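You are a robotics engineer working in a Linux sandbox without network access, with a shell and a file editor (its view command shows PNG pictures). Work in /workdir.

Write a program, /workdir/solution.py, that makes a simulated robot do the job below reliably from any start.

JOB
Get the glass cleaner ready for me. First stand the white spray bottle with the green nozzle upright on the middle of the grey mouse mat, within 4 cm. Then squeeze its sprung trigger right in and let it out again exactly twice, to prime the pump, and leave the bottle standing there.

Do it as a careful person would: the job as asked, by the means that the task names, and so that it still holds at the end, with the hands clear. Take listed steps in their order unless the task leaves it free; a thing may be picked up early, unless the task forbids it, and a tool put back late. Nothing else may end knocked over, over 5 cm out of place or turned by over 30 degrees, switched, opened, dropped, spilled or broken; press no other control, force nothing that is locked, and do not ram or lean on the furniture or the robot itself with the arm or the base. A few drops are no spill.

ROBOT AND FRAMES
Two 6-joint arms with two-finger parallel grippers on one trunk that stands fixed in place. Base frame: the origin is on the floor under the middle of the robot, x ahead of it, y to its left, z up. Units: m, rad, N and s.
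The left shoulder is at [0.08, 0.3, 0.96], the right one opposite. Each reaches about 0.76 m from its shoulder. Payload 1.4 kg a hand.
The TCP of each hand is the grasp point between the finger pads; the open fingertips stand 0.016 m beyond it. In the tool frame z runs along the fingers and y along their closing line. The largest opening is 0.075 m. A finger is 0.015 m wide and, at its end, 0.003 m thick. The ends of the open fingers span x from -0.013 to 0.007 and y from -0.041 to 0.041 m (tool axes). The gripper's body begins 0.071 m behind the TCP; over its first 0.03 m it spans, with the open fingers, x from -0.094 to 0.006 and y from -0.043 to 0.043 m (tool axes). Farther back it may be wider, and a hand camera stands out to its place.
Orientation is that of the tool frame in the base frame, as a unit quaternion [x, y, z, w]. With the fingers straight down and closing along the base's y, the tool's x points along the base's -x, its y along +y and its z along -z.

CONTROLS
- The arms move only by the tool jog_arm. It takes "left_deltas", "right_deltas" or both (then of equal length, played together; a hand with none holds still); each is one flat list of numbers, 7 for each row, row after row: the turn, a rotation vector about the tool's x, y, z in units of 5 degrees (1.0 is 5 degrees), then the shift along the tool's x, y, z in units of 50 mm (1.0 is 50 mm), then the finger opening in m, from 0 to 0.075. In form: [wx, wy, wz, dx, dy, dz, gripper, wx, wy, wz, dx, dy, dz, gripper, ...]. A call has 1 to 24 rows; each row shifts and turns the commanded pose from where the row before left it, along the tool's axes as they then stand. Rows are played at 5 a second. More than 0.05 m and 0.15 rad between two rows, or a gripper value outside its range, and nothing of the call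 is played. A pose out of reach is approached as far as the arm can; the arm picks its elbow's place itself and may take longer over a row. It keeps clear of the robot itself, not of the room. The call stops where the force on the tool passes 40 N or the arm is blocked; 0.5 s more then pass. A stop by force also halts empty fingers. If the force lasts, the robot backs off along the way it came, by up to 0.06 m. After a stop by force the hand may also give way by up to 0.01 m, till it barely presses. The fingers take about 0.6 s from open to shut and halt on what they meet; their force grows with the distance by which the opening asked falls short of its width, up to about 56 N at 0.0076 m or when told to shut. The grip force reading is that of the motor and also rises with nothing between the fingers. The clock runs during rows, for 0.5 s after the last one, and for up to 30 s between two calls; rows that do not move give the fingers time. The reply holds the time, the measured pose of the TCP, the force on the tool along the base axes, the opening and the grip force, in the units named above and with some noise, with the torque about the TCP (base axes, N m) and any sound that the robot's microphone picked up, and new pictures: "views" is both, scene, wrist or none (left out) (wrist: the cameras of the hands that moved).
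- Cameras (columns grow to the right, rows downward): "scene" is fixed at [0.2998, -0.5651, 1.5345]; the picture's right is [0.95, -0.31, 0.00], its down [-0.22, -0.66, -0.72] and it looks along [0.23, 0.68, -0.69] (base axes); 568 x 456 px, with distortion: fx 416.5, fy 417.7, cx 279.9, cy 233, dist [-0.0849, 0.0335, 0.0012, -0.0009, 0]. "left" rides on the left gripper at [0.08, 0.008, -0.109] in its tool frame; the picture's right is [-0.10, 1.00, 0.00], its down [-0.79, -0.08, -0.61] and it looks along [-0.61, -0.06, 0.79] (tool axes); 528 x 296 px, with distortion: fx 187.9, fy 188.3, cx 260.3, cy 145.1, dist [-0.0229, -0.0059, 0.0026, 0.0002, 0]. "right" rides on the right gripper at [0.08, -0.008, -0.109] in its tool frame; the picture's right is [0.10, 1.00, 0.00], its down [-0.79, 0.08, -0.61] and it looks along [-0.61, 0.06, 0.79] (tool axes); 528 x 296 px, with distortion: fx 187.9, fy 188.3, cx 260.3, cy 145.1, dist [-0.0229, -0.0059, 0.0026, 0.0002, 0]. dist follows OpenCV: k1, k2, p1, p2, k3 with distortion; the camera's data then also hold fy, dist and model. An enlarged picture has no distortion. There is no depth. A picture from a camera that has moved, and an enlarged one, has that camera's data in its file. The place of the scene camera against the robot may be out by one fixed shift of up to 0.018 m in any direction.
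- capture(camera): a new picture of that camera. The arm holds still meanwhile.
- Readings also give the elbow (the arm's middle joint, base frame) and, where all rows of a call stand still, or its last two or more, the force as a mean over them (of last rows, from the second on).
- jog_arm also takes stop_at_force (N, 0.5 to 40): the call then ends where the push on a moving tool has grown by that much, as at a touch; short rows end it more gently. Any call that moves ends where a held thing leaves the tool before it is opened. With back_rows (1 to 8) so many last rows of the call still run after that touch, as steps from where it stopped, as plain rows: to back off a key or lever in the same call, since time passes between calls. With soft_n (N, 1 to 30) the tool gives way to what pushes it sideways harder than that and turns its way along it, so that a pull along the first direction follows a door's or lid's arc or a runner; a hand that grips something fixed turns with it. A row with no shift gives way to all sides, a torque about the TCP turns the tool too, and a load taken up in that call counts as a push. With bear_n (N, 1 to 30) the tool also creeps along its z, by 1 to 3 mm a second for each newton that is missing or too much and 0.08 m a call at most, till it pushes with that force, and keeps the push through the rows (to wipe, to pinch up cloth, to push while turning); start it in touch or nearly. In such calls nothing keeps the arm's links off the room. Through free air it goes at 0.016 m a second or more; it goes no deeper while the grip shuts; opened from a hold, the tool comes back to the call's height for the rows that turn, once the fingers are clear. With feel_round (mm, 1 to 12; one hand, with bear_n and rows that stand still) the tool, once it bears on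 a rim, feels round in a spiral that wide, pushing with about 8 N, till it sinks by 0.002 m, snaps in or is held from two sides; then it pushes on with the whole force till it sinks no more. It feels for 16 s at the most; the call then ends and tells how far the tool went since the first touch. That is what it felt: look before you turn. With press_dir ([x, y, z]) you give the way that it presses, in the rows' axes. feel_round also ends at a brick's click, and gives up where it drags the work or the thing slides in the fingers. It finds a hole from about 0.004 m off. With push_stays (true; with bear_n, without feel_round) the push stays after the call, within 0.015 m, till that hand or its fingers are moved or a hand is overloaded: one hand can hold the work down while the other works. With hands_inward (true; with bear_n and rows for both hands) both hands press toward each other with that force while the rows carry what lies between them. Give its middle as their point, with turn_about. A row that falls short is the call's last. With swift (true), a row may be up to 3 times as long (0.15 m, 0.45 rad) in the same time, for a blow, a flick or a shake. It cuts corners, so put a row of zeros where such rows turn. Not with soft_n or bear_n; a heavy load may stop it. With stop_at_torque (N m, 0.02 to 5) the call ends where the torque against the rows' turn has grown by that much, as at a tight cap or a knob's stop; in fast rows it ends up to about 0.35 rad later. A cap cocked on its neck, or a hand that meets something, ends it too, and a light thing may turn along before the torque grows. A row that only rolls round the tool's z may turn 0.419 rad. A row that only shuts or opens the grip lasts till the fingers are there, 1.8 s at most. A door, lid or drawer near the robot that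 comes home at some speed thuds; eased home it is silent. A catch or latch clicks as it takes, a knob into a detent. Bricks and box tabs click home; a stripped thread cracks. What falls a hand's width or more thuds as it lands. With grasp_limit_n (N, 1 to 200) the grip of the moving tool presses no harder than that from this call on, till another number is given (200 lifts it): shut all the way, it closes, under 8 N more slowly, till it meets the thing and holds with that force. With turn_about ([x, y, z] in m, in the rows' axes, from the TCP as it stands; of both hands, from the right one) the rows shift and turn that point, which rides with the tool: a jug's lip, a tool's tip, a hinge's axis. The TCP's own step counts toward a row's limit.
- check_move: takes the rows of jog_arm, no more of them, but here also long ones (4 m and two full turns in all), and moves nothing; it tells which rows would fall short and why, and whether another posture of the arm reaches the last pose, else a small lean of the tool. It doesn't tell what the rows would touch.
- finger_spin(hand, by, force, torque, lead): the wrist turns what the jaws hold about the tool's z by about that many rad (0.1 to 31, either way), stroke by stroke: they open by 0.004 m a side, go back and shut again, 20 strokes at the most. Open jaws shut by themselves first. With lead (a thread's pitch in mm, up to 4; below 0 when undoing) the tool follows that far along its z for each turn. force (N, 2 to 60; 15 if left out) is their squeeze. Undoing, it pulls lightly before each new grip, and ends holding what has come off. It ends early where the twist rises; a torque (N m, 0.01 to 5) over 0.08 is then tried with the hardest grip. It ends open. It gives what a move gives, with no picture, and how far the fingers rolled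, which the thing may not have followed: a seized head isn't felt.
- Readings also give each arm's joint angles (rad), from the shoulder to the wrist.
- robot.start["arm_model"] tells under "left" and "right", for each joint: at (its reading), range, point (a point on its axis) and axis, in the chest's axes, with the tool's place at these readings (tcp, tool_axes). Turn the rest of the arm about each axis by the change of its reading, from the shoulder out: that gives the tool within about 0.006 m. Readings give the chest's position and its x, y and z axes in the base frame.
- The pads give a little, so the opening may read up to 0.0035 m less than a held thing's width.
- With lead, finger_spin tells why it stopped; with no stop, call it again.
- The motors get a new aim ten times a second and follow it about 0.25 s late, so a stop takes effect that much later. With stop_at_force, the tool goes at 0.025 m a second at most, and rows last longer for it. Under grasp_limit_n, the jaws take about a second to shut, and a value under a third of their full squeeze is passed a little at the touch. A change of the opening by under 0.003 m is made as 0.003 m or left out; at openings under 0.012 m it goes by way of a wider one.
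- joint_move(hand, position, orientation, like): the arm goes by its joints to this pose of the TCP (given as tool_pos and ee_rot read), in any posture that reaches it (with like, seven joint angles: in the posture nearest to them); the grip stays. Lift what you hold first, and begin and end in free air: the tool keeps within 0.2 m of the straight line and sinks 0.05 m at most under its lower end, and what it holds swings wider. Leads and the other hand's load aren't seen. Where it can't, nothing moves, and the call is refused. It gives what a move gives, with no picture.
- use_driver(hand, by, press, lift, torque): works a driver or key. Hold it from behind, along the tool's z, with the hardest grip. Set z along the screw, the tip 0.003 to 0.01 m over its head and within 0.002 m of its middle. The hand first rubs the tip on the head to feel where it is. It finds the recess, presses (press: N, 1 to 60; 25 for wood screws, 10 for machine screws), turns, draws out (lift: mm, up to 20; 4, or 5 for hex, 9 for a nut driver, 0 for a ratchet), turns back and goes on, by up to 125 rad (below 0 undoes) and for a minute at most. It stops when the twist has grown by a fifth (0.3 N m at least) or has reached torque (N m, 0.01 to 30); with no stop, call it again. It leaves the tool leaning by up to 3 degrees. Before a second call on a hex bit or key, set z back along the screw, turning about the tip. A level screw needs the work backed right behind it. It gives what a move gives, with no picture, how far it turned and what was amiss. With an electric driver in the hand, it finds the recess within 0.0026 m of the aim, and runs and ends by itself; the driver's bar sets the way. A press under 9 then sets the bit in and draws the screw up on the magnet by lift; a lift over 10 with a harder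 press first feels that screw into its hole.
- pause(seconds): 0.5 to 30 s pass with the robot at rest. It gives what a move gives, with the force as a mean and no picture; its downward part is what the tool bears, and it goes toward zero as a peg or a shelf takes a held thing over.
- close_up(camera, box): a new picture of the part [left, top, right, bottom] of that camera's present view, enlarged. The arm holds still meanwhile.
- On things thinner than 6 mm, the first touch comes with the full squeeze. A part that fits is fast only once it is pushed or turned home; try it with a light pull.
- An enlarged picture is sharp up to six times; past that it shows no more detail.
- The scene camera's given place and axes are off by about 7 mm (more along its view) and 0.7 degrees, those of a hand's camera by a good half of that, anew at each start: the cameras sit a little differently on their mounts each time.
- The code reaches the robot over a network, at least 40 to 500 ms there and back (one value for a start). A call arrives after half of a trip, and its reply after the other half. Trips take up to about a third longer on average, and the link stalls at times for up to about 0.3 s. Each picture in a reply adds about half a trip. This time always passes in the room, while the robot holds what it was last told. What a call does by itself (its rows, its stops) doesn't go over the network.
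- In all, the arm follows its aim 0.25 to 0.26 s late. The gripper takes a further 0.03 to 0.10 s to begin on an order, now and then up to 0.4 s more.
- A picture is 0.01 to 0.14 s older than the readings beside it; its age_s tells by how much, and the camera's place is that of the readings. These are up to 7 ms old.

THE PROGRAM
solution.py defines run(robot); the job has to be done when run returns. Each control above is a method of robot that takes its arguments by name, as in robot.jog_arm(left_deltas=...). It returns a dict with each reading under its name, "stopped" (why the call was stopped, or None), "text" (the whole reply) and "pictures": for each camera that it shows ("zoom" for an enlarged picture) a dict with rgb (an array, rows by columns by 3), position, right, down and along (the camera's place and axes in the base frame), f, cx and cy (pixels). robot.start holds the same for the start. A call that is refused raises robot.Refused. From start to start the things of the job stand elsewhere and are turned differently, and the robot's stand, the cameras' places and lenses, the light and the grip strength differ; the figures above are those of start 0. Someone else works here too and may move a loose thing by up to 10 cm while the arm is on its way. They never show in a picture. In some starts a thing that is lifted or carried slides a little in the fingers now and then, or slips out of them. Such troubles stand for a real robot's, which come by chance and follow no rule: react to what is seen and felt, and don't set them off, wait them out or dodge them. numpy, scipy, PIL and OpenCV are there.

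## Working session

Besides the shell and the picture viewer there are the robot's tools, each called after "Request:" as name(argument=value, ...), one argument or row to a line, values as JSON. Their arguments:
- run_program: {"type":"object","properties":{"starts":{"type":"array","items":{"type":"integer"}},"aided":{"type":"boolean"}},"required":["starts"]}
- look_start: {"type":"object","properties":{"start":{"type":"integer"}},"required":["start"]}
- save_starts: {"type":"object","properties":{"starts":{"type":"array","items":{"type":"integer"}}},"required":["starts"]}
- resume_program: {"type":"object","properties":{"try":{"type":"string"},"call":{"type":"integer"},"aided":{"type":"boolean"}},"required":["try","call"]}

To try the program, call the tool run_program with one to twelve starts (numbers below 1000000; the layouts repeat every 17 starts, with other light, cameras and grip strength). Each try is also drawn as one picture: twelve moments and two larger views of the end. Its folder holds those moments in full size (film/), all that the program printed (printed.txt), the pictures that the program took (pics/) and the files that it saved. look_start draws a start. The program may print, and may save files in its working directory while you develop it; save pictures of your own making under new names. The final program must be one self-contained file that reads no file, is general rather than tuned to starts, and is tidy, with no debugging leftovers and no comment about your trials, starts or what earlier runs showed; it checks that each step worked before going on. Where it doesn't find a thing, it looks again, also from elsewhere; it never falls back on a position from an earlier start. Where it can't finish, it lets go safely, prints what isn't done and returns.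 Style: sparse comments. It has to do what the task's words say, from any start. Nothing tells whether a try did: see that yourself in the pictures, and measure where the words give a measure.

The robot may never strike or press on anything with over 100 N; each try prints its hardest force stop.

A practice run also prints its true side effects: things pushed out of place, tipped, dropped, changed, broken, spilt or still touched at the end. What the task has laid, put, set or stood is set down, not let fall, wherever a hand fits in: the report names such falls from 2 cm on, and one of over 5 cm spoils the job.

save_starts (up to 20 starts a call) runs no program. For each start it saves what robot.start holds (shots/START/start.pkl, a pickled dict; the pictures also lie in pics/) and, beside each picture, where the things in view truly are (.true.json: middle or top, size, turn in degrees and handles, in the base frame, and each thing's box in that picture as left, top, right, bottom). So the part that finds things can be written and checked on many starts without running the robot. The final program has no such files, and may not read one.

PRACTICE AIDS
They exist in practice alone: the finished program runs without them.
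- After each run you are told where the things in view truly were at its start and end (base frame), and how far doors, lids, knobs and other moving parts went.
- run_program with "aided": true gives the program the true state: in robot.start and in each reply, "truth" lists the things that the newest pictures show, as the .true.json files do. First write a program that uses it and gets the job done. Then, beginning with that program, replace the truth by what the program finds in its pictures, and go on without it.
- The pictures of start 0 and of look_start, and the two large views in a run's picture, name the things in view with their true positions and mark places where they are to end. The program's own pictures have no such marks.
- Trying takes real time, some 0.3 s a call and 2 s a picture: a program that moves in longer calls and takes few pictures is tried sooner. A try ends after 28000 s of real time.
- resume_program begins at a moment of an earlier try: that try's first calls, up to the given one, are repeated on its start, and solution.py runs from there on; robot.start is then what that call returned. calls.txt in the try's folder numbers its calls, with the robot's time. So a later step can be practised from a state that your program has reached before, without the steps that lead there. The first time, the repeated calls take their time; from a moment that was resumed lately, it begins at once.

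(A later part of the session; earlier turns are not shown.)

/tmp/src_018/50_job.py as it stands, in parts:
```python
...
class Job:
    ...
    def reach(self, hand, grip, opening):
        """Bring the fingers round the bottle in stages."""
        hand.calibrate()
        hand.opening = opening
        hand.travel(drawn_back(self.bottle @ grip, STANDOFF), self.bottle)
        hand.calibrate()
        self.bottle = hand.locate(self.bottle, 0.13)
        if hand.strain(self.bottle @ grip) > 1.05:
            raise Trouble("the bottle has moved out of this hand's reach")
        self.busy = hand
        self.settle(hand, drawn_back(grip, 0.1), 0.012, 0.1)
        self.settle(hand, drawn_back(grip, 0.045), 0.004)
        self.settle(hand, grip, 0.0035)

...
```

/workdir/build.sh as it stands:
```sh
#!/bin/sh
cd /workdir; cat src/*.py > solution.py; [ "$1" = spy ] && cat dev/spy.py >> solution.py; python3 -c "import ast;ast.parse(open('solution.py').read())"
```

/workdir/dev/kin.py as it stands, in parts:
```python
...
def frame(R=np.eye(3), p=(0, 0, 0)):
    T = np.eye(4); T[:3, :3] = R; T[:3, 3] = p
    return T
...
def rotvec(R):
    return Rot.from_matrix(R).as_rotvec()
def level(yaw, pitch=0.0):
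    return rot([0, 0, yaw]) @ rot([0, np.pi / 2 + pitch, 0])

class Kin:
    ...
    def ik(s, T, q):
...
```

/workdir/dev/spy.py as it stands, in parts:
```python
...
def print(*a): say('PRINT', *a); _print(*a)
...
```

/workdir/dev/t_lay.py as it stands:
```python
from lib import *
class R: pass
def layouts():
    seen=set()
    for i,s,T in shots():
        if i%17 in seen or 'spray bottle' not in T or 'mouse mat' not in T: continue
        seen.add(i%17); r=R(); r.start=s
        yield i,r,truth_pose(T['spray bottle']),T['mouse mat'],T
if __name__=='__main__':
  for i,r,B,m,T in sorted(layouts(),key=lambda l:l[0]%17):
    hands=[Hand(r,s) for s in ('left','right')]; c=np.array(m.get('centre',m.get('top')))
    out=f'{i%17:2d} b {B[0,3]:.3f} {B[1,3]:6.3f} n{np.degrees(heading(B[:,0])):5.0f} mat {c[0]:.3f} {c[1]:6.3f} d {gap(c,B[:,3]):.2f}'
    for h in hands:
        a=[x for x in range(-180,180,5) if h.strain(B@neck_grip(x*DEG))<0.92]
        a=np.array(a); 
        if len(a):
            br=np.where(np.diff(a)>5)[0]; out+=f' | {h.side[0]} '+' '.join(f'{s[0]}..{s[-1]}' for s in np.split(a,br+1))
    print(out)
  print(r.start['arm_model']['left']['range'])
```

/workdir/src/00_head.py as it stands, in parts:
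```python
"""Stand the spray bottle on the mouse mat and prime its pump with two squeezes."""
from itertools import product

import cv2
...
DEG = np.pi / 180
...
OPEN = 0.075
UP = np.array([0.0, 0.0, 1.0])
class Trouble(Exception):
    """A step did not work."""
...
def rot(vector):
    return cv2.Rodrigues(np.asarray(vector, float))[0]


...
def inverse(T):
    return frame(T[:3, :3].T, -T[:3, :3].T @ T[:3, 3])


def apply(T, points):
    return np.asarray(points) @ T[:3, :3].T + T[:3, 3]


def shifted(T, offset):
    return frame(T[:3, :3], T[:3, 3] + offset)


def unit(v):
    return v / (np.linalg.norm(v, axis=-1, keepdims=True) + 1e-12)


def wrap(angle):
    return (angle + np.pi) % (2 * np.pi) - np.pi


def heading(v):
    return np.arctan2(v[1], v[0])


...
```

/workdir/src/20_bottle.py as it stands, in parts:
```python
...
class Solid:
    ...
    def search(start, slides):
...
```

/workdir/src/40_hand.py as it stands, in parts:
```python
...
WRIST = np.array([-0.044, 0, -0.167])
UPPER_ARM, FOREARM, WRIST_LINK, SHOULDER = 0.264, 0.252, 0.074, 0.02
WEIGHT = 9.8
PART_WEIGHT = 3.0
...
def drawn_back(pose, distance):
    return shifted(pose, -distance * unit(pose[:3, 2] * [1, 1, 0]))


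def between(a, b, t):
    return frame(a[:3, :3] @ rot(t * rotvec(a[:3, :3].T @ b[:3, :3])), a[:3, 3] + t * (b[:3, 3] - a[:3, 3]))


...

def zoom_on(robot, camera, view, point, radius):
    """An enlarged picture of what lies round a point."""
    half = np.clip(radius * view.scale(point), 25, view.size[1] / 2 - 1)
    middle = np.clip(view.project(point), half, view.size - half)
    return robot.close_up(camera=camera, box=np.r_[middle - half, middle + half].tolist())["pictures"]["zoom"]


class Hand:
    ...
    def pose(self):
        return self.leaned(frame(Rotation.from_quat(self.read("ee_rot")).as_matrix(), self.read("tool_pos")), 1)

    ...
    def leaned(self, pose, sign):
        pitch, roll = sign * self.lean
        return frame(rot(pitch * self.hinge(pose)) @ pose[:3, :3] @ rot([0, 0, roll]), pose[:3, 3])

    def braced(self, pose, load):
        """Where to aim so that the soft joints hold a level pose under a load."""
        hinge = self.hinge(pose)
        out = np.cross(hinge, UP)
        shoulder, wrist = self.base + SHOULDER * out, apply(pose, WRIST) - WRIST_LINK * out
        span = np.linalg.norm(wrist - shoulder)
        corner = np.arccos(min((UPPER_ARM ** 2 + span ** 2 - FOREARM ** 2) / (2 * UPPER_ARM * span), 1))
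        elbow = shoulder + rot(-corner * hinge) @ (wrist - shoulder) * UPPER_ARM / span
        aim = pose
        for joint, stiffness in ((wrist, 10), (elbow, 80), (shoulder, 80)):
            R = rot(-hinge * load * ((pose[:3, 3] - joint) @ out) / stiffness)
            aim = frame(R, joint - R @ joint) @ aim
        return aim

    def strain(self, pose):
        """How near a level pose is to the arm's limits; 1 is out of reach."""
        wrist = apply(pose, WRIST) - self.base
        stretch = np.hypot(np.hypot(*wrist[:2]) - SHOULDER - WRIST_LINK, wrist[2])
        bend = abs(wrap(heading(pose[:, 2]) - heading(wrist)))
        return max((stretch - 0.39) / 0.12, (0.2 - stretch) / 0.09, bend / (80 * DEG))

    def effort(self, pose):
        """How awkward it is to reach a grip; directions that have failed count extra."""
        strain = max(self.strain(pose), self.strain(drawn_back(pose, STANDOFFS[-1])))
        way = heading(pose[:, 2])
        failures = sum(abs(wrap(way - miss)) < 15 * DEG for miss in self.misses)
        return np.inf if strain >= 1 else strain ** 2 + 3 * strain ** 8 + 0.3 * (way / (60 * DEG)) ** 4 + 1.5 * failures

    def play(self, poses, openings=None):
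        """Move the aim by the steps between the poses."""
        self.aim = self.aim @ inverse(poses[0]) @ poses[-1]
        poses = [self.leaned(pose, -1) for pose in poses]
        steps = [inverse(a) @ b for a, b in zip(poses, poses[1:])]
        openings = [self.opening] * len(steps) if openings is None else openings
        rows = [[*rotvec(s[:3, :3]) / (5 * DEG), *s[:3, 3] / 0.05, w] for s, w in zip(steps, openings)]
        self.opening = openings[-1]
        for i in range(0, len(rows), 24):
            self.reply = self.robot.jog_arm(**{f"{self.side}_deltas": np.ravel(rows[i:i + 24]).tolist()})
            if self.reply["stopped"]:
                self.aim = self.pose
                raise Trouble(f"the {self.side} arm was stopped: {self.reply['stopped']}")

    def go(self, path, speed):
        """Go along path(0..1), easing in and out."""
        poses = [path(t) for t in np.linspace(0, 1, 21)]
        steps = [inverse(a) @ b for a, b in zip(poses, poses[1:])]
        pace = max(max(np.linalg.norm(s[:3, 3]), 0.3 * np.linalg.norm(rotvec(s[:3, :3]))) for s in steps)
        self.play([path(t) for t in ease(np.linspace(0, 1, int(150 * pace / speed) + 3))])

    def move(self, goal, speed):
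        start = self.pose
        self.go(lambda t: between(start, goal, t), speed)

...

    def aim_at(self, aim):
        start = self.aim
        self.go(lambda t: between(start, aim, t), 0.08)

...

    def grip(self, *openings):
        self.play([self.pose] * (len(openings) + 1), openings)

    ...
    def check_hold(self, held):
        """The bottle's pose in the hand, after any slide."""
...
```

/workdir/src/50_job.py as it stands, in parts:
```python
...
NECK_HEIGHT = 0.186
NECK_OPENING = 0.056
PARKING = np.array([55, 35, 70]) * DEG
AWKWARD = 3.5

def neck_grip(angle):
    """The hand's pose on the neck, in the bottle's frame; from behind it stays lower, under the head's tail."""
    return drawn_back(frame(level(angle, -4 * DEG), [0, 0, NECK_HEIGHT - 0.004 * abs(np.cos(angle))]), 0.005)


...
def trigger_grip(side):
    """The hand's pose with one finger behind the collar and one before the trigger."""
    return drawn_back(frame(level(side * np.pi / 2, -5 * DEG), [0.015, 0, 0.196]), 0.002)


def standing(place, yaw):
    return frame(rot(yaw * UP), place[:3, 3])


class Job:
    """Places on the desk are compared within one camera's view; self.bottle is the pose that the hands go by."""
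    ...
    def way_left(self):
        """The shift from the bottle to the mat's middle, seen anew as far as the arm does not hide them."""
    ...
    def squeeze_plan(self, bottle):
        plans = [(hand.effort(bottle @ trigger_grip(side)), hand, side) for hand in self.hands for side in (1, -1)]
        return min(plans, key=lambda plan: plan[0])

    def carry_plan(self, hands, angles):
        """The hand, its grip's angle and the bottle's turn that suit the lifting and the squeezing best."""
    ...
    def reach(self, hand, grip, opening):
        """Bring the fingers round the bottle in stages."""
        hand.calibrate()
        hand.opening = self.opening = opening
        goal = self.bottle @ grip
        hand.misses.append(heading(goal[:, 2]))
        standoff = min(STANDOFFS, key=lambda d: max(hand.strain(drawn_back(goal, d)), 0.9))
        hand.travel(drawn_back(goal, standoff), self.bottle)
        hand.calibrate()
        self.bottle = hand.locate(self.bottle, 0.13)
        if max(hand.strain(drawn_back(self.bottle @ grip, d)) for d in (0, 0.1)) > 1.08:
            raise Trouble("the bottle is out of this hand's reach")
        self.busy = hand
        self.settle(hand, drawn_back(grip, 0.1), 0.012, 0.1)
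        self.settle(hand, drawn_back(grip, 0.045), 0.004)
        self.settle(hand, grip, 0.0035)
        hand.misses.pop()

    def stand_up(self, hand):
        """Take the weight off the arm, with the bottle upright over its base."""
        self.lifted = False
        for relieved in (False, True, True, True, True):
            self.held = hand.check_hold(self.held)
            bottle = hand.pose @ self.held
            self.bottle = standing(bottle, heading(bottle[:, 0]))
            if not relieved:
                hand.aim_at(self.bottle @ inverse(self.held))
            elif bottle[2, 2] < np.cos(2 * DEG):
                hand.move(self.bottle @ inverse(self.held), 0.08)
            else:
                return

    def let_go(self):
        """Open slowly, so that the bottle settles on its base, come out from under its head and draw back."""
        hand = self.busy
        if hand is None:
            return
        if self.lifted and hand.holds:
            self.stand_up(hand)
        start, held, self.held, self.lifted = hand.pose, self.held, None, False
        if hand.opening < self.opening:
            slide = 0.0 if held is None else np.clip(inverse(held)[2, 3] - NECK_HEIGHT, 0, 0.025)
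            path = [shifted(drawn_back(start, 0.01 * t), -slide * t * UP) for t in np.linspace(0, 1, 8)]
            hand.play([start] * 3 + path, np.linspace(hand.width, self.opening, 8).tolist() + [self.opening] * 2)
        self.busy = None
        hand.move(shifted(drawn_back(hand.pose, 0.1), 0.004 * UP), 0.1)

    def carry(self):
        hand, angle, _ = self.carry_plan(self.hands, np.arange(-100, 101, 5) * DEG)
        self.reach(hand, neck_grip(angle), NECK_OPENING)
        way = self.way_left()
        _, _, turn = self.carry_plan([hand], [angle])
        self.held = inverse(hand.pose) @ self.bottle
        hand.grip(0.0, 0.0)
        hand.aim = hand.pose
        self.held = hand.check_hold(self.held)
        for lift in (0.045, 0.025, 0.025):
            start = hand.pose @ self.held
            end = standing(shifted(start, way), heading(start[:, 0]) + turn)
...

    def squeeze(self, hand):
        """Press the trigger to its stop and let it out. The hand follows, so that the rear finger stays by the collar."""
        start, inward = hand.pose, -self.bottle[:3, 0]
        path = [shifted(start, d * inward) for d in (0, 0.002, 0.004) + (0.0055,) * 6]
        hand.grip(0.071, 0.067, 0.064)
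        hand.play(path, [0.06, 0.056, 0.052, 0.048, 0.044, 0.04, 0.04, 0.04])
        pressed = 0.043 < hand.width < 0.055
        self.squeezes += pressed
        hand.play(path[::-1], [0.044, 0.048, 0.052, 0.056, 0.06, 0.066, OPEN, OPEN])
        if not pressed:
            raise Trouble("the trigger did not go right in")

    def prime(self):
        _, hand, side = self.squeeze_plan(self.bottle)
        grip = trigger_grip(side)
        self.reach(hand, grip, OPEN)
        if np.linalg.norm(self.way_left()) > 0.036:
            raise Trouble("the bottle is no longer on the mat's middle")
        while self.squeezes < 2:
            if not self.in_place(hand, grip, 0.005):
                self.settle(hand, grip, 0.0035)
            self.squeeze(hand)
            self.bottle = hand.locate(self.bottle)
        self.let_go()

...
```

```bash
cd /workdir; cat dev/kin.py dev/t_plan.py dev/xbase.py dev/x4.py; python3 - <<'EOF'
import pickle,numpy as np
s=pickle.load(open('/workdir/shots/0/start.pkl','rb'))
m=s['arm_model']['right']
for k,v in m.items(): print(k,v)
L=pickle.load(open('/workdir/runs/024_start75/log.pkl','rb'))
for e in L:
    if e.get('n')==25 and e['name']=='jog_arm': print({k:v for k,v in e['r'].items() if k not in('text','truth','pictures')})
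EOF
```

```text
import pickle
import numpy as np, cv2
from scipy.spatial.transform import Rotation as Rot
np.set_printoptions(precision=4,suppress=True,linewidth=160)

def frame(R=np.eye(3), p=(0, 0, 0)):
    T = np.eye(4); T[:3, :3] = R; T[:3, 3] = p
    return T
def inv(T):
    return frame(T[:3, :3].T, -T[:3, :3].T @ T[:3, 3])
def rot(v):
    return cv2.Rodrigues(np.asarray(v, float))[0]
def rotvec(R):
    return Rot.from_matrix(R).as_rotvec()
def level(yaw, pitch=0.0):
    return rot([0, 0, yaw]) @ rot([0, np.pi / 2 + pitch, 0])

class Kin:
    def __init__(s, start, side):
        m = start['arm_model'][side]
        s.at = np.array(m['at']); s.lo, s.hi = np.array(m['range']).T
        s.pt = np.array(m['point']) + start['chest position']; s.ax = np.array(m['axis'])
        s.T0 = frame(Rot.from_matrix(np.array(m['tool_axes']).T).as_matrix(), np.array(m['tcp']) + start['chest position'])
    def fk(s, q):
        T = np.eye(4); P = []; A = []
        for i in range(7):
            P.append(T[:3, :3] @ s.pt[i] + T[:3, 3]); A.append(T[:3, :3] @ s.ax[i])
            R = rot(s.ax[i] * (q[i] - s.at[i]))
            T = T @ frame(R, s.pt[i] - R @ s.pt[i])
        return T @ s.T0, np.array(P), np.array(A)
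    def ik(s, T, q):
        q = np.array(q, float)
        for _ in range(60):
            F, P, A = s.fk(q)
            e = np.r_[T[:3, 3] - F[:3, 3], 0.2 * rotvec(T[:3, :3] @ F[:3, :3].T)]
            if np.linalg.norm(e) < 2e-4: return q
            J = np.vstack([np.cross(A, F[:3, 3] - P).T, 0.2 * A.T])
            d = J.T @ np.linalg.solve(J @ J.T + 1e-4 * np.eye(6), e)
            q = np.clip(q + d * min(1, 0.4 / np.abs(d).max()), s.lo, s.hi)
        return None
def proj(p,X):
    d=np.array(X)-p['position']; z=d@p['along']; x=d@p['right']/z; y=d@p['down']/z
    if 'dist' in p:
        r2=x*x+y*y; k=p['dist']; s=1+k[0]*r2+k[1]*r2*r2
        x,y=x*s+2*k[2]*x*y+k[3]*(r2+2*x*x), y*s+k[2]*(r2+2*y*y)+2*k[3]*x*y
    return p['cx']+p['f']*x, p['cy']+p.get('fy',p['f'])*y
def camT(p):
    return frame(np.array([p['right'],p['down'],p['along']]).T,p['position'])
from t_lay import *
for i,r,B,m,T in sorted(layouts(),key=lambda l:l[0]%17):
    j=Job(r); j.bottle=B; j.mat=frame(p=m.get('centre',m.get('top'))); t=time.time()
    h,a,turn=j.carry_plan(j.hands,np.arange(-100,101,5)*DEG); E=standing(j.mat,heading(B[:,0])+turn); c,h2,side=j.squeeze_plan(E); g=neck_grip(a)
    print(f'{i%17:2d} {h.side:5s} grip {a/DEG:4.0f} turn {turn/DEG:3.0f} pick hd {heading((B@g)[:,2])/DEG:4.0f} st {h.strain(B@g):.2f} {h.strain(drawn_back(B@g,.16)):.2f} place hd {heading((E@g)[:,2])/DEG:4.0f} st {h.strain(E@g):.2f} {h.strain(drawn_back(E@g,.11)):.2f} | {h2.side:5s} {side:2d} hd {heading((E@trigger_grip(side))[:,2])/DEG:4.0f} cost {c:.2f} st {h2.strain(drawn_back(E@trigger_grip(side),.16)):.2f} t {time.time()-t:.1f}')

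def _setup(robot, side, lean):
    h = Hand.__new__(Hand); h.robot, h.side, h.sign = robot, side, 1 if side == 'left' else -1
    h.reply, h.opening, h.lean, h.base = robot.start, 0.0, np.radians(lean), np.array([.06, .3 * h.sign, .96]); h.aim = h.pose
    return h
def _truth(robot, tag):
    robot.capture(camera='scene'); t = TRUTH['spray bottle']; _F.pop()
    print(tag, np.array(t['centre']) * 1000, 'yaw', t['yaw'], 'tilt', t.get('tilt'))
def _x(robot):
    hand = _setup(robot, 'right', LEAN); start = hand.pose
    for limit in (16, 16, 16, 16):
        robot.jog_arm(right_deltas=[0]*6+[0.045], grasp_limit_n=limit)
        hand.reply = robot.jog_arm(right_deltas=([0]*6+[0.0])*6, grasp_limit_n=limit)
        hand.aim = p = hand.pose; w = hand.width
        try:
            hand.hop(p, shifted(p, [-0.02, 0.02, 0]), 0.03)
            hand.aim_at(frame(p[:3, :3], hand.pose[:3, 3]))
        except Trouble as t: print(t); break
        _truth(robot, f'limit {limit} f {hand.read("finger_force")} w {w} {hand.width} dz {1000 * (hand.pose - p)[2, 3]:.1f}')
        if (hand.pose - p)[2, 3] > 0.01: break
_run = _x
at [0.00454, 0.46635, 0.0, 1.62909, 1.04144, 1.57725, -0.00471]
range [[-2.58309, 3.01942], [-1.53589, 2.05949], [0.0, 0.0], [0.03491, 3.05433], [-1.53589, 1.53589], [0.03491, 3.10669], [-2.05949, 2.05949]]
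point [[0.06, -0.3, -0.0409], [0.08, -0.2999, 0.0], [0.08, -0.2999, 0.0], [0.1987, -0.2993, 0.2358], [0.4408, -0.2983, 0.165], [0.4807, -0.2981, 0.0912], [0.4413, -0.2985, 0.0557]]
axis [[0.0, 0.0, 1.0], [-0.0045, 1.0, 0.0], [0.0, 0.0, 0.0], [-0.0045, 1.0, 0.0], [-0.0045, 1.0, 0.0], [-1.0, -0.0045, -0.0046], [0.0046, -0.0064, -1.0]]
slides [False, False, False, False, False, False, False]
tcp [0.3979, -0.2997, -0.0755]
tool_axes [[-0.9999, -0.0092, -0.0046], [-0.0091, 0.9999, -0.0064], [0.0046, -0.0064, -1.0]]
{'stopped': None, 'clock': 97.7, 'left_tool_pos': [0.2777, 0.6117, 1.0385], 'left_ee_rot': [-0.327, 0.63, 0.326, 0.625], 'left_wrist_force': [0.5, 0.6, 1.3], 'left_wrist_torque': [-0.03, 0.05, 0.04], 'left_grip_width': 0.0749, 'left_finger_force': 0.1, 'left_joint angles': [-0.962, -0.396, 0.0, 2.7, -0.726, 1.569, -0.002], 'left_elbow': [0.0129, 0.233, 1.204], 'right_tool_pos': [0.4645, 0.1015, 1.0216], 'right_ee_rot': [-0.13, 0.565, 0.132, 0.804], 'right_wrist_force': [-2.4, -3.4, -4.6], 'right_wrist_torque': [0.09, -0.03, 0.06], 'right_grip_width': 0.033, 'right_finger_force': 51.9, 'right_joint angles': [0.946, 0.658, 0.0, 1.993, -1.468, 2.094, -0.264], 'right_elbow': [0.166, -0.1529, 1.1691], 'right hand out of reach, approached as far as the arm can': 'row 1 (row 1: joint 4 at its end (1 is at the shoulder); short by 0.019 m and 0.052 rad)', "right joints allow a turn about the tool's z of": [0.349, -1.222], 'chest position': [0.0001, 0.0001, 0.9599], 'chest axes': [[1.0, 0.0, 0.0], [0.0, 1.0, 0.0], [0.0, 0.0, 1.0]]}
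```

```bash
cd /workdir/dev; cat t_lay.py; cat > t_wrist.py <<'EOF'
from t_lay import *
import kin
def q4(K,T):
    K.lo[4]=-3
    q=K.ik(T,[0,.5,0,1.8,-.7,1.57,0]); return np.nan if q is None else q[4]
def model(h,pose):
    wrist=apply(pose,WRIST)-h.base
    bend=wrap(heading(pose[:,2])-heading(wrist)); up=np.arctan2(pose[2,2],np.hypot(*pose[:2,2])*np.cos(bend))
    r,z=np.hypot(*wrist[:2])-SHOULDER-WRIST_LINK*np.cos(up),wrist[2]-WRIST_LINK*np.sin(up); span=np.hypot(r,z)
    corner=np.arccos(np.clip((FOREARM**2+span**2-UPPER_ARM**2)/(2*FOREARM*span),-1,1))
    return -(corner-np.arctan2(z,r)+up)
for i,r,B,m,T in sorted(layouts(),key=lambda l:l[0]%17):
    j=Job(r); j.bottle=B; j.mat=frame(p=m.get('centre',m.get('top'))); t=time.time()
    h,a,turn=j.carry_plan(j.hands,np.arange(-100,101,5)*DEG); E=standing(j.mat,heading(B[:,0])+turn); c,h2,side=j.squeeze_plan(E); g=neck_grip(a)
    K=kin.Kin(r.start,h.side); P=E@g; hd=heading(P[:,2])
    S=frame(level(hd,-18*DEG),P[:3,3]+[0,0,.02]); S=drawn_back(S,.04)
    poses=[B@g,P,h.braced(P,WEIGHT),h.braced(shifted(P,.045*UP),WEIGHT),drawn_back(P,.11),S,drawn_back(P,.15)]
    print(f'{i%17:2d} {h.side:5s} grip {a/DEG:4.0f} turn {turn/DEG:3.0f} bend {np.degrees(wrap(hd-heading(apply(P,WRIST)-h.base))):4.0f}',' '.join('%.2f/%.2f'%(q4(K,p),q4(K,p)-model(h,p)) for p in poses))
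EOF
python3 t_wrist.py
```

```text
from lib import *
class R: pass
def layouts():
    seen=set()
    for i,s,T in shots():
        if i%17 in seen or 'spray bottle' not in T or 'mouse mat' not in T: continue
        seen.add(i%17); r=R(); r.start=s
        yield i,r,truth_pose(T['spray bottle']),T['mouse mat'],T
if __name__=='__main__':
  for i,r,B,m,T in sorted(layouts(),key=lambda l:l[0]%17):
    hands=[Hand(r,s) for s in ('left','right')]; c=np.array(m.get('centre',m.get('top')))
    out=f'{i%17:2d} b {B[0,3]:.3f} {B[1,3]:6.3f} n{np.degrees(heading(B[:,0])):5.0f} mat {c[0]:.3f} {c[1]:6.3f} d {gap(c,B[:,3]):.2f}'
    for h in hands:
        a=[x for x in range(-180,180,5) if h.strain(B@neck_grip(x*DEG))<0.92]
        a=np.array(a); 
        if len(a):
            br=np.where(np.diff(a)>5)[0]; out+=f' | {h.side[0]} '+' '.join(f'{s[0]}..{s[-1]}' for s in np.split(a,br+1))
    print(out)
  print(r.start['arm_model']['left']['range'])
 0 left  grip   65 turn  20 bend   37 -0.66/-0.24 -1.28/-0.24 -1.48/-0.24 -1.25/-0.24 -1.37/-0.24 -1.90/-0.24 -1.42/-0.24
 1 right grip   55 turn -30 bend  -39 -0.93/-0.24 -0.81/-0.24 -1.00/-0.24 -0.87/-0.24 -1.05/-0.24 -1.33/-0.24 -1.12/-0.24
 2 right grip   50 turn -40 bend  -42 -0.78/-0.24 -0.95/-0.24 -1.14/-0.24 -1.00/-0.24 -1.15/-0.24 -1.50/-0.24 -1.22/-0.24
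 3 right grip  -45 turn  60 bend    4 -0.84/-0.24 -1.06/-0.24 -1.30/-0.24 -1.14/-0.24 -1.25/-0.24 -1.53/-0.24 -1.29/-0.24
 4 right grip   90 turn  20 bend  -15 -1.07/-0.24 -0.82/-0.24 -1.04/-0.24 -0.91/-0.24 -1.08/-0.24 -1.29/-0.24 -1.15/-0.24
 5 right grip   80 turn -10 bend  -19 -0.80/-0.24 -0.93/-0.24 -1.15/-0.24 -1.01/-0.24 -1.15/-0.24 -1.40/-0.24 -1.21/-0.24
 6 right grip  -55 turn -30 bend  -38 -0.68/-0.24 -1.26/-0.24 -1.46/-0.24 -1.24/-0.24 -1.38/-0.24 -1.88/-0.24 -1.44/-0.24
 7 right grip   65 turn -20 bend  -32 -0.81/-0.24 -1.01/-0.24 -1.21/-0.24 -1.07/-0.24 -1.20/-0.24 -1.52/-0.24 -1.25/-0.24
 8 right grip  -80 turn  60 bend   -1 -0.83/-0.24 -0.76/-0.24 -1.00/-0.24 -0.87/-0.24 -1.06/-0.24 -1.24/-0.24 -1.13/-0.24
 9 right grip   95 turn  50 bend   -4 -0.97/-0.24 -0.91/-0.24 -1.14/-0.24 -1.00/-0.24 -1.15/-0.24 -1.37/-0.24 -1.21/-0.24
10 right grip  -75 turn  30 bend  -18 -0.89/-0.24 -0.72/-0.24 -0.94/-0.24 -0.81/-0.24 -1.02/-0.24 -1.21/-0.24 -1.10/-0.24
11 right grip   95 turn  30 bend  -11 -0.68/-0.24 -0.75/-0.24 -0.98/-0.24 -0.85/-0.24 -1.04/-0.24 -1.23/-0.24 -1.12/-0.24
12 right grip   75 turn -20 bend  -22 -0.81/-0.24 -0.93/-0.24 -1.16/-0.24 -1.01/-0.24 -1.15/-0.24 -1.41/-0.24 -1.22/-0.24
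13 right grip   45 turn -40 bend  -46 -0.81/-0.24 -0.76/-0.24 -0.94/-0.24 -0.81/-0.24 -1.00/-0.24 -1.32/-0.24 -1.07/-0.24
14 right grip  -35 turn  10 bend  -33 -0.62/-0.24 -0.70/-0.24 -0.90/-0.24 -0.77/-0.24 -0.99/-0.24 -1.22/-0.24 -1.06/-0.24
15 right grip  -60 turn  20 bend   -8 -0.66/-0.24 -0.94/-0.24 -1.17/-0.24 -1.03/-0.24 -1.17/-0.24 -1.41/-0.24 -1.23/-0.24
16 right grip   60 turn -20 bend  -31 -0.85/-0.24 -0.91/-0.24 -1.12/-0.24 -0.98/-0.24 -1.13/-0.24 -1.41/-0.24 -1.19/-0.24
```

```bash
cd /workdir; python3 - <<'EOF'
import pickle,glob,collections
keys=collections.Counter()
for f in sorted(glob.glob('/workdir/runs/0[12]*/log.pkl')):
    try: L=pickle.load(open(f,'rb'))
    except Exception as x: continue
    if not isinstance(L,list): continue
    for e in L:
        r=e.get('r')
        if not r: continue
        for k,v in r.items():
            keys[k]+=1
            if 'reach' in k: print(f.split('/')[3],e['n'],len(list(e['kw'].values())[0])//7,v)
print(keys)
EOF
du -sh runs
```

```text
023_start34 28 6 row 5 (row 5: joint 4 at its end (1 is at the shoulder); short by 0.01 m and 0.017 rad)
023_start34 30 2 row 2 (row 2: joint 4 at its end (1 is at the shoulder); short by 0.004 m and 0.017 rad)
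023_start34 51 10 row 7 (row 7: joint 4 at its end (1 is at the shoulder); short by 0.005 m and 0.017 rad)
023_start34 52 9 row 5 (row 5: joint 4 at its end (1 is at the shoulder); short by 0.018 m and 0.017 rad)
024_start75 25 24 row 1 (row 1: joint 4 at its end (1 is at the shoulder); short by 0.019 m and 0.052 rad)
024_start75 30 4 row 3 (row 3: joint 4 at its end (1 is at the shoulder); short by 0.009 m and 0.035 rad)
024_start75 31 24 row 2 (row 2: joint 4 at its end (1 is at the shoulder); short by 0.018 m and 0.052 rad)
024_start75 36 10 row 8 (row 8: joint 4 at its end (1 is at the shoulder); short by 0.005 m and 0.017 rad)
024_start75 37 9 row 3 (row 3: joint 4 at its end (1 is at the shoulder); short by 0.014 m and 0.017 rad)
Counter({'stopped': 2112, 'text': 2112, 'pictures': 2112, 'truth': 2088, 'clock': 1241, 'left_tool_pos': 1241, 'left_ee_rot': 1241, 'left_wrist_force': 1241, 'left_wrist_torque': 1241, 'left_grip_width': 1241, 'left_finger_force': 1241, 'left_joint angles': 1241, 'left_elbow': 1241, 'right_tool_pos': 1241, 'right_ee_rot': 1241, 'right_wrist_force': 1241, 'right_wrist_torque': 1241, 'right_grip_width': 1241, 'right_finger_force': 1241, 'right_joint angles': 1241, 'right_elbow': 1241, 'chest position': 1241, 'chest axes': 1241, "right joints allow a turn about the tool's z of": 985, 'taken': 303, "left joints allow a turn about the tool's z of": 255, 'left_mean force': 162, 'right_mean force': 162, 'heard': 42, 'stops so far': 40, '1.40 times; it has an f, cx and cy of its own': 37, '1.41 times; it has an f, cx and cy of its own': 34, '1.47 times; it has an f, cx and cy of its own': 28, '1.42 times; it has an f, cx and cy of its own': 21, '1.39 times; it has an f, cx and cy of its own': 20, '0.97 times; it has an f, cx and cy of its own': 20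, '1.64 times; it has an f, cx and cy of its own': 18, '0.96 times; it has an f, cx and cy of its own': 14, '1.43 times; it has an f, cx and cy of its own': 14, '1.46 times; it has an f, cx and cy of its own': 13, '1.31 times; it has an f, cx and cy of its own': 13, '1.66 times; it has an f, cx and cy of its own': 12, '1.50 times; it has an f, cx and cy of its own': 12, '1.49 times; it has an f, cx and cy of its own': 12, '1.44 times; it has an f, cx and cy of its own': 9, '1.45 times; it has an f, cx and cy of its own': 9, '1.30 times; it has an f, cx and cy of its own': 9, '1.37 times; it has an f, cx and cy of its own': 8, '1.78 times; it has an f, cx and cy of its own': 8, '1.70 times; it has an f, cx and cy of its own': 8, '1.33 times; it has an f, cx and cy of its own': 8, '1.57 times; it has an f, cx and cy of its own': 7, 'stopped in row 5 (right hand)': 7, '1.53 times; it has an f, cx and cy of its own': 7, '1.48 times; it has an f, cx and cy of its own': 7, '1.51 times; it has an f, cx and cy of its own': 6, '1.36 times; it has an f, cx and cy of its own': 6, '1.32 times; it has an f, cx and cy of its own': 6, '2.02 times; it has an f, cx and cy of its own': 6, '1.52 times; it has an f, cx and cy of its own': 6, '1.35 times; it has an f, cx and cy of its own': 6, '2.09 times; it has an f, cx and cy of its own': 5, '1.72 times; it has an f, cx and cy of its own': 5, '2.16 times; it has an f, cx and cy of its own': 5, '1.81 times; it has an f, cx and cy of its own': 5, '0.98 times; it has an f, cx and cy of its own': 5, '2.12 times; it has an f, cx and cy of its own': 5, '0.99 times; it has an f, cx and cy of its own': 5, '1.00 times; it has an f, cx and cy of its own': 5, '1.73 times; it has an f, cx and cy of its own': 5, '1.34 times; it has an f, cx and cy of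 its own': 5, 'right hand out of reach, approached as far as the arm can': 5, '1.56 times; it has an f, cx and cy of its own': 4, '2.24 times; it has an f, cx and cy of its own': 4, '1.60 times; it has an f, cx and cy of its own': 4, '1.61 times; it has an f, cx and cy of its own': 4, '2.17 times; it has an f, cx and cy of its own': 4, '1.98 times; it has an f, cx and cy of its own': 4, '1.69 times; it has an f, cx and cy of its own': 4, '2.08 times; it has an f, cx and cy of its own': 4, '1.01 times; it has an f, cx and cy of its own': 4, '2.06 times; it has an f, cx and cy of its own': 4, 'left hand out of reach, approached as far as the arm can': 4, 'stopped in row 6 (right hand)': 3, '1.62 times; it has an f, cx and cy of its own': 3, '1.79 times; it has an f, cx and cy of its own': 3, '2.07 times; it has an f, cx and cy of its own': 3, '1.96 times; it has an f, cx and cy of its own': 3, '2.11 times; it has an f, cx and cy of its own': 3, '1.38 times; it has an f, cx and cy of its own': 3, '1.71 times; it has an f, cx and cy of its own': 3, '2.04 times; it has an f, cx and cy of its own': 3, '1.83 times; it has an f, cx and cy of its own': 3, '1.75 times; it has an f, cx and cy of its own': 3, '1.54 times; it has an f, cx and cy of its own': 3, '1.85 times; it has an f, cx and cy of its own': 2, '1.15 times; it has an f, cx and cy of its own': 2, '1.87 times; it has an f, cx and cy of its own': 2, '1.74 times; it has an f, cx and cy of its own': 2, '2.13 times; it has an f, cx and cy of its own': 2, '1.76 times; it has an f, cx and cy of its own': 2, '2.30 times; it has an f, cx and cy of its own': 2, '1.67 times; it has an f, cx and cy of its own': 2, '1.65 times; it has an f, cx and cy of its own': 2, '1.77 times; it has an f, cx and cy of its own': 2, '2.01 times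; it has an f, cx and cy of its own': 2, '2.15 times; it has an f, cx and cy of its own': 2, '1.63 times; it has an f, cx and cy of its own': 2, '2.05 times; it has an f, cx and cy of its own': 2, '1.14 times; it has an f, cx and cy of its own': 1, '2.21 times; it has an f, cx and cy of its own': 1, '1.92 times; it has an f, cx and cy of its own': 1, '1.90 times; it has an f, cx and cy of its own': 1, 'stopped in row 21 (right hand)': 1, 'stopped in row 3 (right hand)': 1, '2.25 times; it has an f, cx and cy of its own': 1, 'stopped in row 24 (right hand)': 1, '1.06 times; it has an f, cx and cy of its own': 1, '1.12 times; it has an f, cx and cy of its own': 1, '2.26 times; it has an f, cx and cy of its own': 1, '1.58 times; it has an f, cx and cy of its own': 1, '1.09 times; it has an f, cx and cy of its own': 1, '1.28 times; it has an f, cx and cy of its own': 1, '1.16 times; it has an f, cx and cy of its own': 1, '1.93 times; it has an f, cx and cy of its own': 1, '1.94 times; it has an f, cx and cy of its own': 1, '1.18 times; it has an f, cx and cy of its own': 1, '1.97 times; it has an f, cx and cy of its own': 1, '1.11 times; it has an f, cx and cy of its own': 1, '1.04 times; it has an f, cx and cy of its own': 1, '1.08 times; it has an f, cx and cy of its own': 1, '1.23 times; it has an f, cx and cy of its own': 1, '1.05 times; it has an f, cx and cy of its own': 1, '1.95 times; it has an f, cx and cy of its own': 1, 'stopped in row 7 (right hand)': 1, '2.03 times; it has an f, cx and cy of its own': 1, '1.80 times; it has an f, cx and cy of its own': 1, '2.14 times; it has an f, cx and cy of its own': 1, '2.22 times; it has an f, cx and cy of its own': 1, '2.10 times; it has an f, cx and cy of its own': 1, '1.99 times; it has an f, cx and cy of its own': 1, '1.88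 times; it has an f, cx and cy of its own': 1, '1.55 times; it has an f, cx and cy of its own': 1, '1.02 times; it has an f, cx and cy of its own': 1, '1.59 times; it has an f, cx and cy of its own': 1, '1.29 times; it has an f, cx and cy of its own': 1})
1.2G	runs
```

```bash
cd /workdir; python3 - <<'EOF'
p='src/40_hand.py'; s=open(p).read()
a=s.index('    def strain(self, pose):'); b=s.index('    def effort(self, pose):')
s=s[:a]+'''    def strains(self, pose):
        """How near a pose takes the wrist's pitch, the wrist's yaw and the elbow to their limits; 1 is out of reach."""
        wrist = apply(pose, WRIST) - self.base
        bend = abs(wrap(heading(pose[:, 2]) - heading(wrist)))
        rise = np.arctan2(pose[2, 2], np.hypot(*pose[:2, 2]) * max(np.cos(bend), 0.1))
        out, up = np.hypot(*wrist[:2]) - SHOULDER - WRIST_LINK * np.cos(rise), wrist[2] - WRIST_LINK * np.sin(rise)
        span = np.hypot(out, up)
        droop = corner(FOREARM, span, UPPER_ARM) - np.arctan2(up, out)
        return (droop + rise - 0.7) / 0.55, bend / (80 * DEG), max((span - 0.39) / 0.12, (0.2 - span) / 0.09)

    def strain(self, pose):
        return max(self.strains(pose))

    def cocked(self, pose):
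        return self.strains(pose)[0]

'''+s[b:]
s=s.replace('''        corner = np.arccos(min((UPPER_ARM ** 2 + span ** 2 - FOREARM ** 2) / (2 * UPPER_ARM * span), 1))
        elbow = shoulder + rot(-corner * hinge) @ (wrist - shoulder) * UPPER_ARM / span
''','''        elbow = shoulder + rot(-corner(UPPER_ARM, span, FOREARM) * hinge) @ (wrist - shoulder) * UPPER_ARM / span
''')
s=s.replace('''def zoom_on(''','''def corner(a, b, opposite):
    """The angle between two sides of a triangle."""
    return np.arccos(np.clip((a * a + b * b - opposite * opposite) / (2 * a * b), -1, 1))


def zoom_on(''')
a=s.index('    def play(self'); b=s.index('    def go(self')
s=s[:a]+'''    def play(self, poses, openings=None):
        """Move the aim by the steps between the poses."""
        read = [self.leaned(pose, -1) for pose in poses]
        steps = [inverse(a) @ b for a, b in zip(read, read[1:])]
        openings = [self.opening] * len(steps) if openings is None else openings
        rows = [[*rotvec(s[:3, :3]) / (5 * DEG), *s[:3, 3] / 0.05, w] for s, w in zip(steps, openings)]
        for i in range(0, len(rows), 24):
            self.reply = self.robot.jog_arm(**{f"{self.side}_deltas": np.ravel(rows[i:i + 24]).tolist()})
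            fault = self.reply["stopped"] or next((v for k, v in self.reply.items() if "out of reach" in k), None)
            if fault:
                self.aim, self.opening = self.pose, min(openings[i:i + 24])
                raise Trouble(f"the {self.side} arm did not get through: {fault}")
        self.aim, self.opening = self.aim @ inverse(poses[0]) @ poses[-1], openings[-1]

'''+s[b:]
a=s.index('    def aim_at(self'); b=s.index('    def grip(self')
s=s[:a]+'''    def withdraw(self, distance):
        """Draw straight back, slowly; near the shoulder the tips go down to spare the wrist."""
        start = shifted(self.pose, 0.004 * UP)
        goals = [drawn_back(frame(level(heading(start[:, 2]), pitch * DEG), start[:3, 3]), distance)
                 for pitch in (-4, 2, 8, 14, 20)]
        self.move(min(goals, key=lambda goal: max(self.cocked(goal), 0.8)), 0.05)

    def aim_at(self, aim):
        """Move the aim to a pose, as far as the wrist can pitch up."""
        start = self.aim
        part = max(t for t in np.linspace(0, 1, 11) if t == 0 or self.cocked(between(start, aim, t)) < 0.97)
        self.go(lambda t: between(start, aim, part * t), 0.08)

    def hop(self, goal, lift):
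        """Lift the held bottle, carry it and lower it in one call, as a call may not end with joints sagging so far."""
        start, rows = self.pose, np.arange(1, 25)
        pace = np.interp(rows, [3, 7, 16, 20], [0, 1, 1, 0])
        way = np.cumsum(pace) / pace.sum()
        heights = np.interp(rows, [0, 4, 18, 23], [0, lift, lift, 0])
        loads = np.interp(rows, [0, 3, 19, 24], [PART_WEIGHT, WEIGHT, WEIGHT, PART_WEIGHT])
        aims = [self.braced(shifted(between(start, goal, t), height * UP), load)
                for t, height, load in zip(way, heights, loads)]
        if max(map(self.cocked, aims)) > 1:
            self.misses.append(heading(start[:, 2]))
            raise Trouble("the wrist cannot carry the bottle in this grip")
        self.aim_at(self.braced(start, PART_WEIGHT))
        self.play([self.aim] + aims)

'''+s[b:]
open(p,'w').write(s)

p='src/50_job.py'; s=open(p).read()
s=s.replace("NECK_OPENING = 0.056\n","NECK_OPENING = 0.056\nLOOSE = 0.039\n")
s=s.replace("        hand.opening = self.opening = opening\n","        hand.opening = opening\n")
a=s.index('    def stand_up(self'); b=s.index('    def squeeze(self')
s=s[:a]+'''    def stand_up(self, hand):
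        """Take the weight off the arm, and bring the bottle upright over its base as far as the wrist allows."""
        self.lifted = False
        for relieved in (False, True, True, True, True):
            self.held = hand.check_hold(self.held)
            bottle = hand.pose @ self.held
            self.bottle = standing(bottle, heading(bottle[:, 0]))
            if relieved and (bottle[2, 2] > np.cos(2 * DEG) or hand.cocked(hand.aim) > 0.88):
                return
            goal = self.bottle @ inverse(self.held)
            hand.aim_at(hand.aim @ inverse(hand.pose) @ goal if relieved else goal)

    def let_go(self):
        """Loosen the grip and draw back; a bottle that still leans on the fingers follows them onto its base."""
        hand = self.busy
        if hand is None:
            return
        if self.lifted and hand.holds:
            self.stand_up(hand)
        self.held, self.lifted = None, False
        if hand.opening < self.opening:
            hand.grip(*np.linspace(max(hand.width - 0.004, 0), self.opening, 5))
        room = (self.bottle - hand.pose)[:3, 3] @ unit(hand.pose[:3, 2] * [1, 1, 0])
        hand.withdraw(np.clip(0.105 - room, 0.02, 0.15))
        self.busy = None

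    def carry(self):
        hand, angle, _ = self.carry_plan(self.hands, np.arange(-100, 101, 5) * DEG)
        self.opening = LOOSE
        self.reach(hand, neck_grip(angle), NECK_OPENING)
        way = self.way_left()
        _, _, turn = self.carry_plan([hand], [angle])
        self.held = inverse(hand.pose) @ self.bottle
        hand.grip(0.0, 0.0)
        hand.aim = hand.pose
        self.held = hand.check_hold(self.held)
        for lift in (0.045, 0.025, 0.025):
            start = hand.pose @ self.held
            end = standing(shifted(start, way), heading(start[:, 0]) + turn)
            self.lifted = True
            hand.hop(end @ inverse(self.held), lift)
            self.stand_up(hand)
            self.seen = shifted(self.bottle, (self.seen - start)[:3, 3])
            way, turn = self.way_left(), 0.0
            slid = inverse(self.held)[2, 3] > NECK_HEIGHT + 0.008
            if slid or np.linalg.norm(way) < 0.013:
                break
        self.let_go()

'''+s[b:]
s=s.replace('''        grip = trigger_grip(side)
        self.reach(hand, grip, OPEN)''','''        grip, self.opening = trigger_grip(side), OPEN
        self.reach(hand, grip, OPEN)''')
open(p,'w').write(s)
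EOF
./build.sh spy; cd dev; python3 t_plan.py
```

```text
 0 left  grip   65 turn  20 pick hd    2 st 0.63 0.48 place hd   22 st 0.62 0.79 | right  1 hd   47 cost 0.91 st 0.23 t 0.1
 1 right grip   55 turn -30 pick hd   49 st 0.50 0.70 place hd   19 st 0.49 0.60 | right  1 hd   54 cost 0.30 st 0.45 t 0.1
 2 right grip   50 turn -40 pick hd   50 st 0.57 0.76 place hd   10 st 0.53 0.66 | right  1 hd   50 cost 0.36 st 0.56 t 0.1
 3 right grip  -45 turn  60 pick hd  -15 st 0.52 0.70 place hd   45 st 0.23 0.57 | left  -1 hd    0 cost 0.79 st 0.83 t 0.1
 4 right grip   90 turn  20 pick hd   14 st 0.23 0.65 place hd   34 st 0.25 0.26 | right  1 hd   34 cost 0.11 st 0.42 t 0.1
 5 right grip   85 turn -20 pick hd   49 st 0.45 0.61 place hd   29 st 0.32 0.41 | right  1 hd   34 cost 0.19 st 0.51 t 0.1
 6 right grip  -85 turn   0 pick hd    9 st 0.38 0.39 place hd    9 st 0.58 0.78 | right -1 hd    4 cost 1.82 st 1.18 t 0.0
 7 right grip   65 turn -20 pick hd   40 st 0.40 0.56 place hd   20 st 0.41 0.52 | right  1 hd   45 cost 0.36 st 0.58 t 0.1
 8 right grip  -80 turn  60 pick hd  -12 st 0.48 0.66 place hd   48 st 0.38 0.21 | right -1 hd   38 cost 0.28 st 0.33 t 0.1
 9 right grip   95 turn  40 pick hd  -10 st 0.43 0.62 place hd   30 st 0.21 0.35 | right  1 hd   25 cost 0.14 st 0.48 t 0.1
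10 right grip  -75 turn  30 pick hd    2 st 0.30 0.49 place hd   32 st 0.49 0.28 | left  -1 hd   17 cost 0.79 st 0.86 t 0.1
11 right grip   95 turn  30 pick hd    4 st 0.59 0.39 place hd   34 st 0.40 0.19 | right  1 hd   29 cost 0.20 st 0.35 t 0.0
12 right grip   70 turn -20 pick hd   43 st 0.40 0.56 place hd   23 st 0.35 0.45 | right  1 hd   43 cost 0.26 st 0.52 t 0.1
13 right grip   45 turn -40 pick hd   55 st 0.59 0.78 place hd   15 st 0.57 0.69 | right  1 hd   60 cost 0.38 st 0.42 t 0.1
14 right grip  -45 turn  70 pick hd    4 st 0.78 0.38 place hd   74 st 0.57 0.50 | right -1 hd   29 cost 0.42 st 0.48 t 0.0
15 right grip  -55 turn   0 pick hd   20 st 0.62 0.31 place hd   20 st 0.35 0.45 | left  -1 hd  -15 cost 0.40 st 0.97 t 0.0
16 right grip   60 turn -20 pick hd   44 st 0.44 0.61 place hd   24 st 0.39 0.49 | right  1 hd   54 cost 0.35 st 0.51 t 0.1
```

```bash
cd /workdir; python3 - <<'EOF'
p='src/40_hand.py'; s=open(p).read()
a=s.index('        for i in range(0, len(rows), 24):'); b=s.index('    def go(self')
s=s[:a]+'''        offset = self.aim @ inverse(poses[0])
        for i in range(0, len(rows), 24):
            self.reply = self.robot.jog_arm(**{f"{self.side}_deltas": np.ravel(rows[i:i + 24]).tolist()})
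            stopped = self.reply["stopped"]
            short = next((text for name, text in self.reply.items() if "out of reach" in name), None)
            if stopped or short:
                self.aim = self.pose if stopped else offset @ poses[i + int(re.search(r"\\d+", short)[0]) - 1]
                self.opening = min(openings[i:i + 24])
                raise Trouble(f"the {self.side} arm did not get through: {stopped or short}")
        self.aim, self.opening = offset @ poses[-1], openings[-1]

'''+s[b:]
open(p,'w').write(s)
p='src/00_head.py'; s=open(p).read(); s=s.replace("from itertools import product\n","import re\nfrom itertools import product\n"); open(p,'w').write(s)
EOF
./build.sh spy; cat > dev/brief.py <<'EOF'
import sys,re,glob
sq=lambda s: re.sub(r'\s+',' ',s).replace('[ ','[').strip()
for pat in sys.argv[1:]:
  for f in sorted(glob.glob(f'/workdir/runs/{pat}/spy.txt')):
    L=open(f).read().split('\n'); print('==',f.split('/')[3]); last=''; plans=0
    for i,l in enumerate(L):
        if 'true' in l: last=sq(l[l.index('true')+4:l.index('trig')])
        elif l.startswith('plan'):
            plans+=1
            if plans%2==0: print(sq(l)[:34])
        elif l.startswith('PRINT') or 'Error' in l:
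            if 'Done' not in l: print(l[:140])
        elif re.search(r'n24 .*/0 f',l) : print(sq(l)[:90])
        elif l.startswith('  slid'): print('  ',sq(l)[5:].replace('hand ',''),'|',sq(L[i+1].split('off')[0].split('tilt')[1]) if 'tilt' in L[i+1] else '','|',last)
        elif l.startswith('  afar'): print('  ',sq(l)[:9],sq(L[i+1])[:8],sq(L[i+2]) if 'way' in L[i+2] else '','|',last)
EOF
```

```text
(no output)
```

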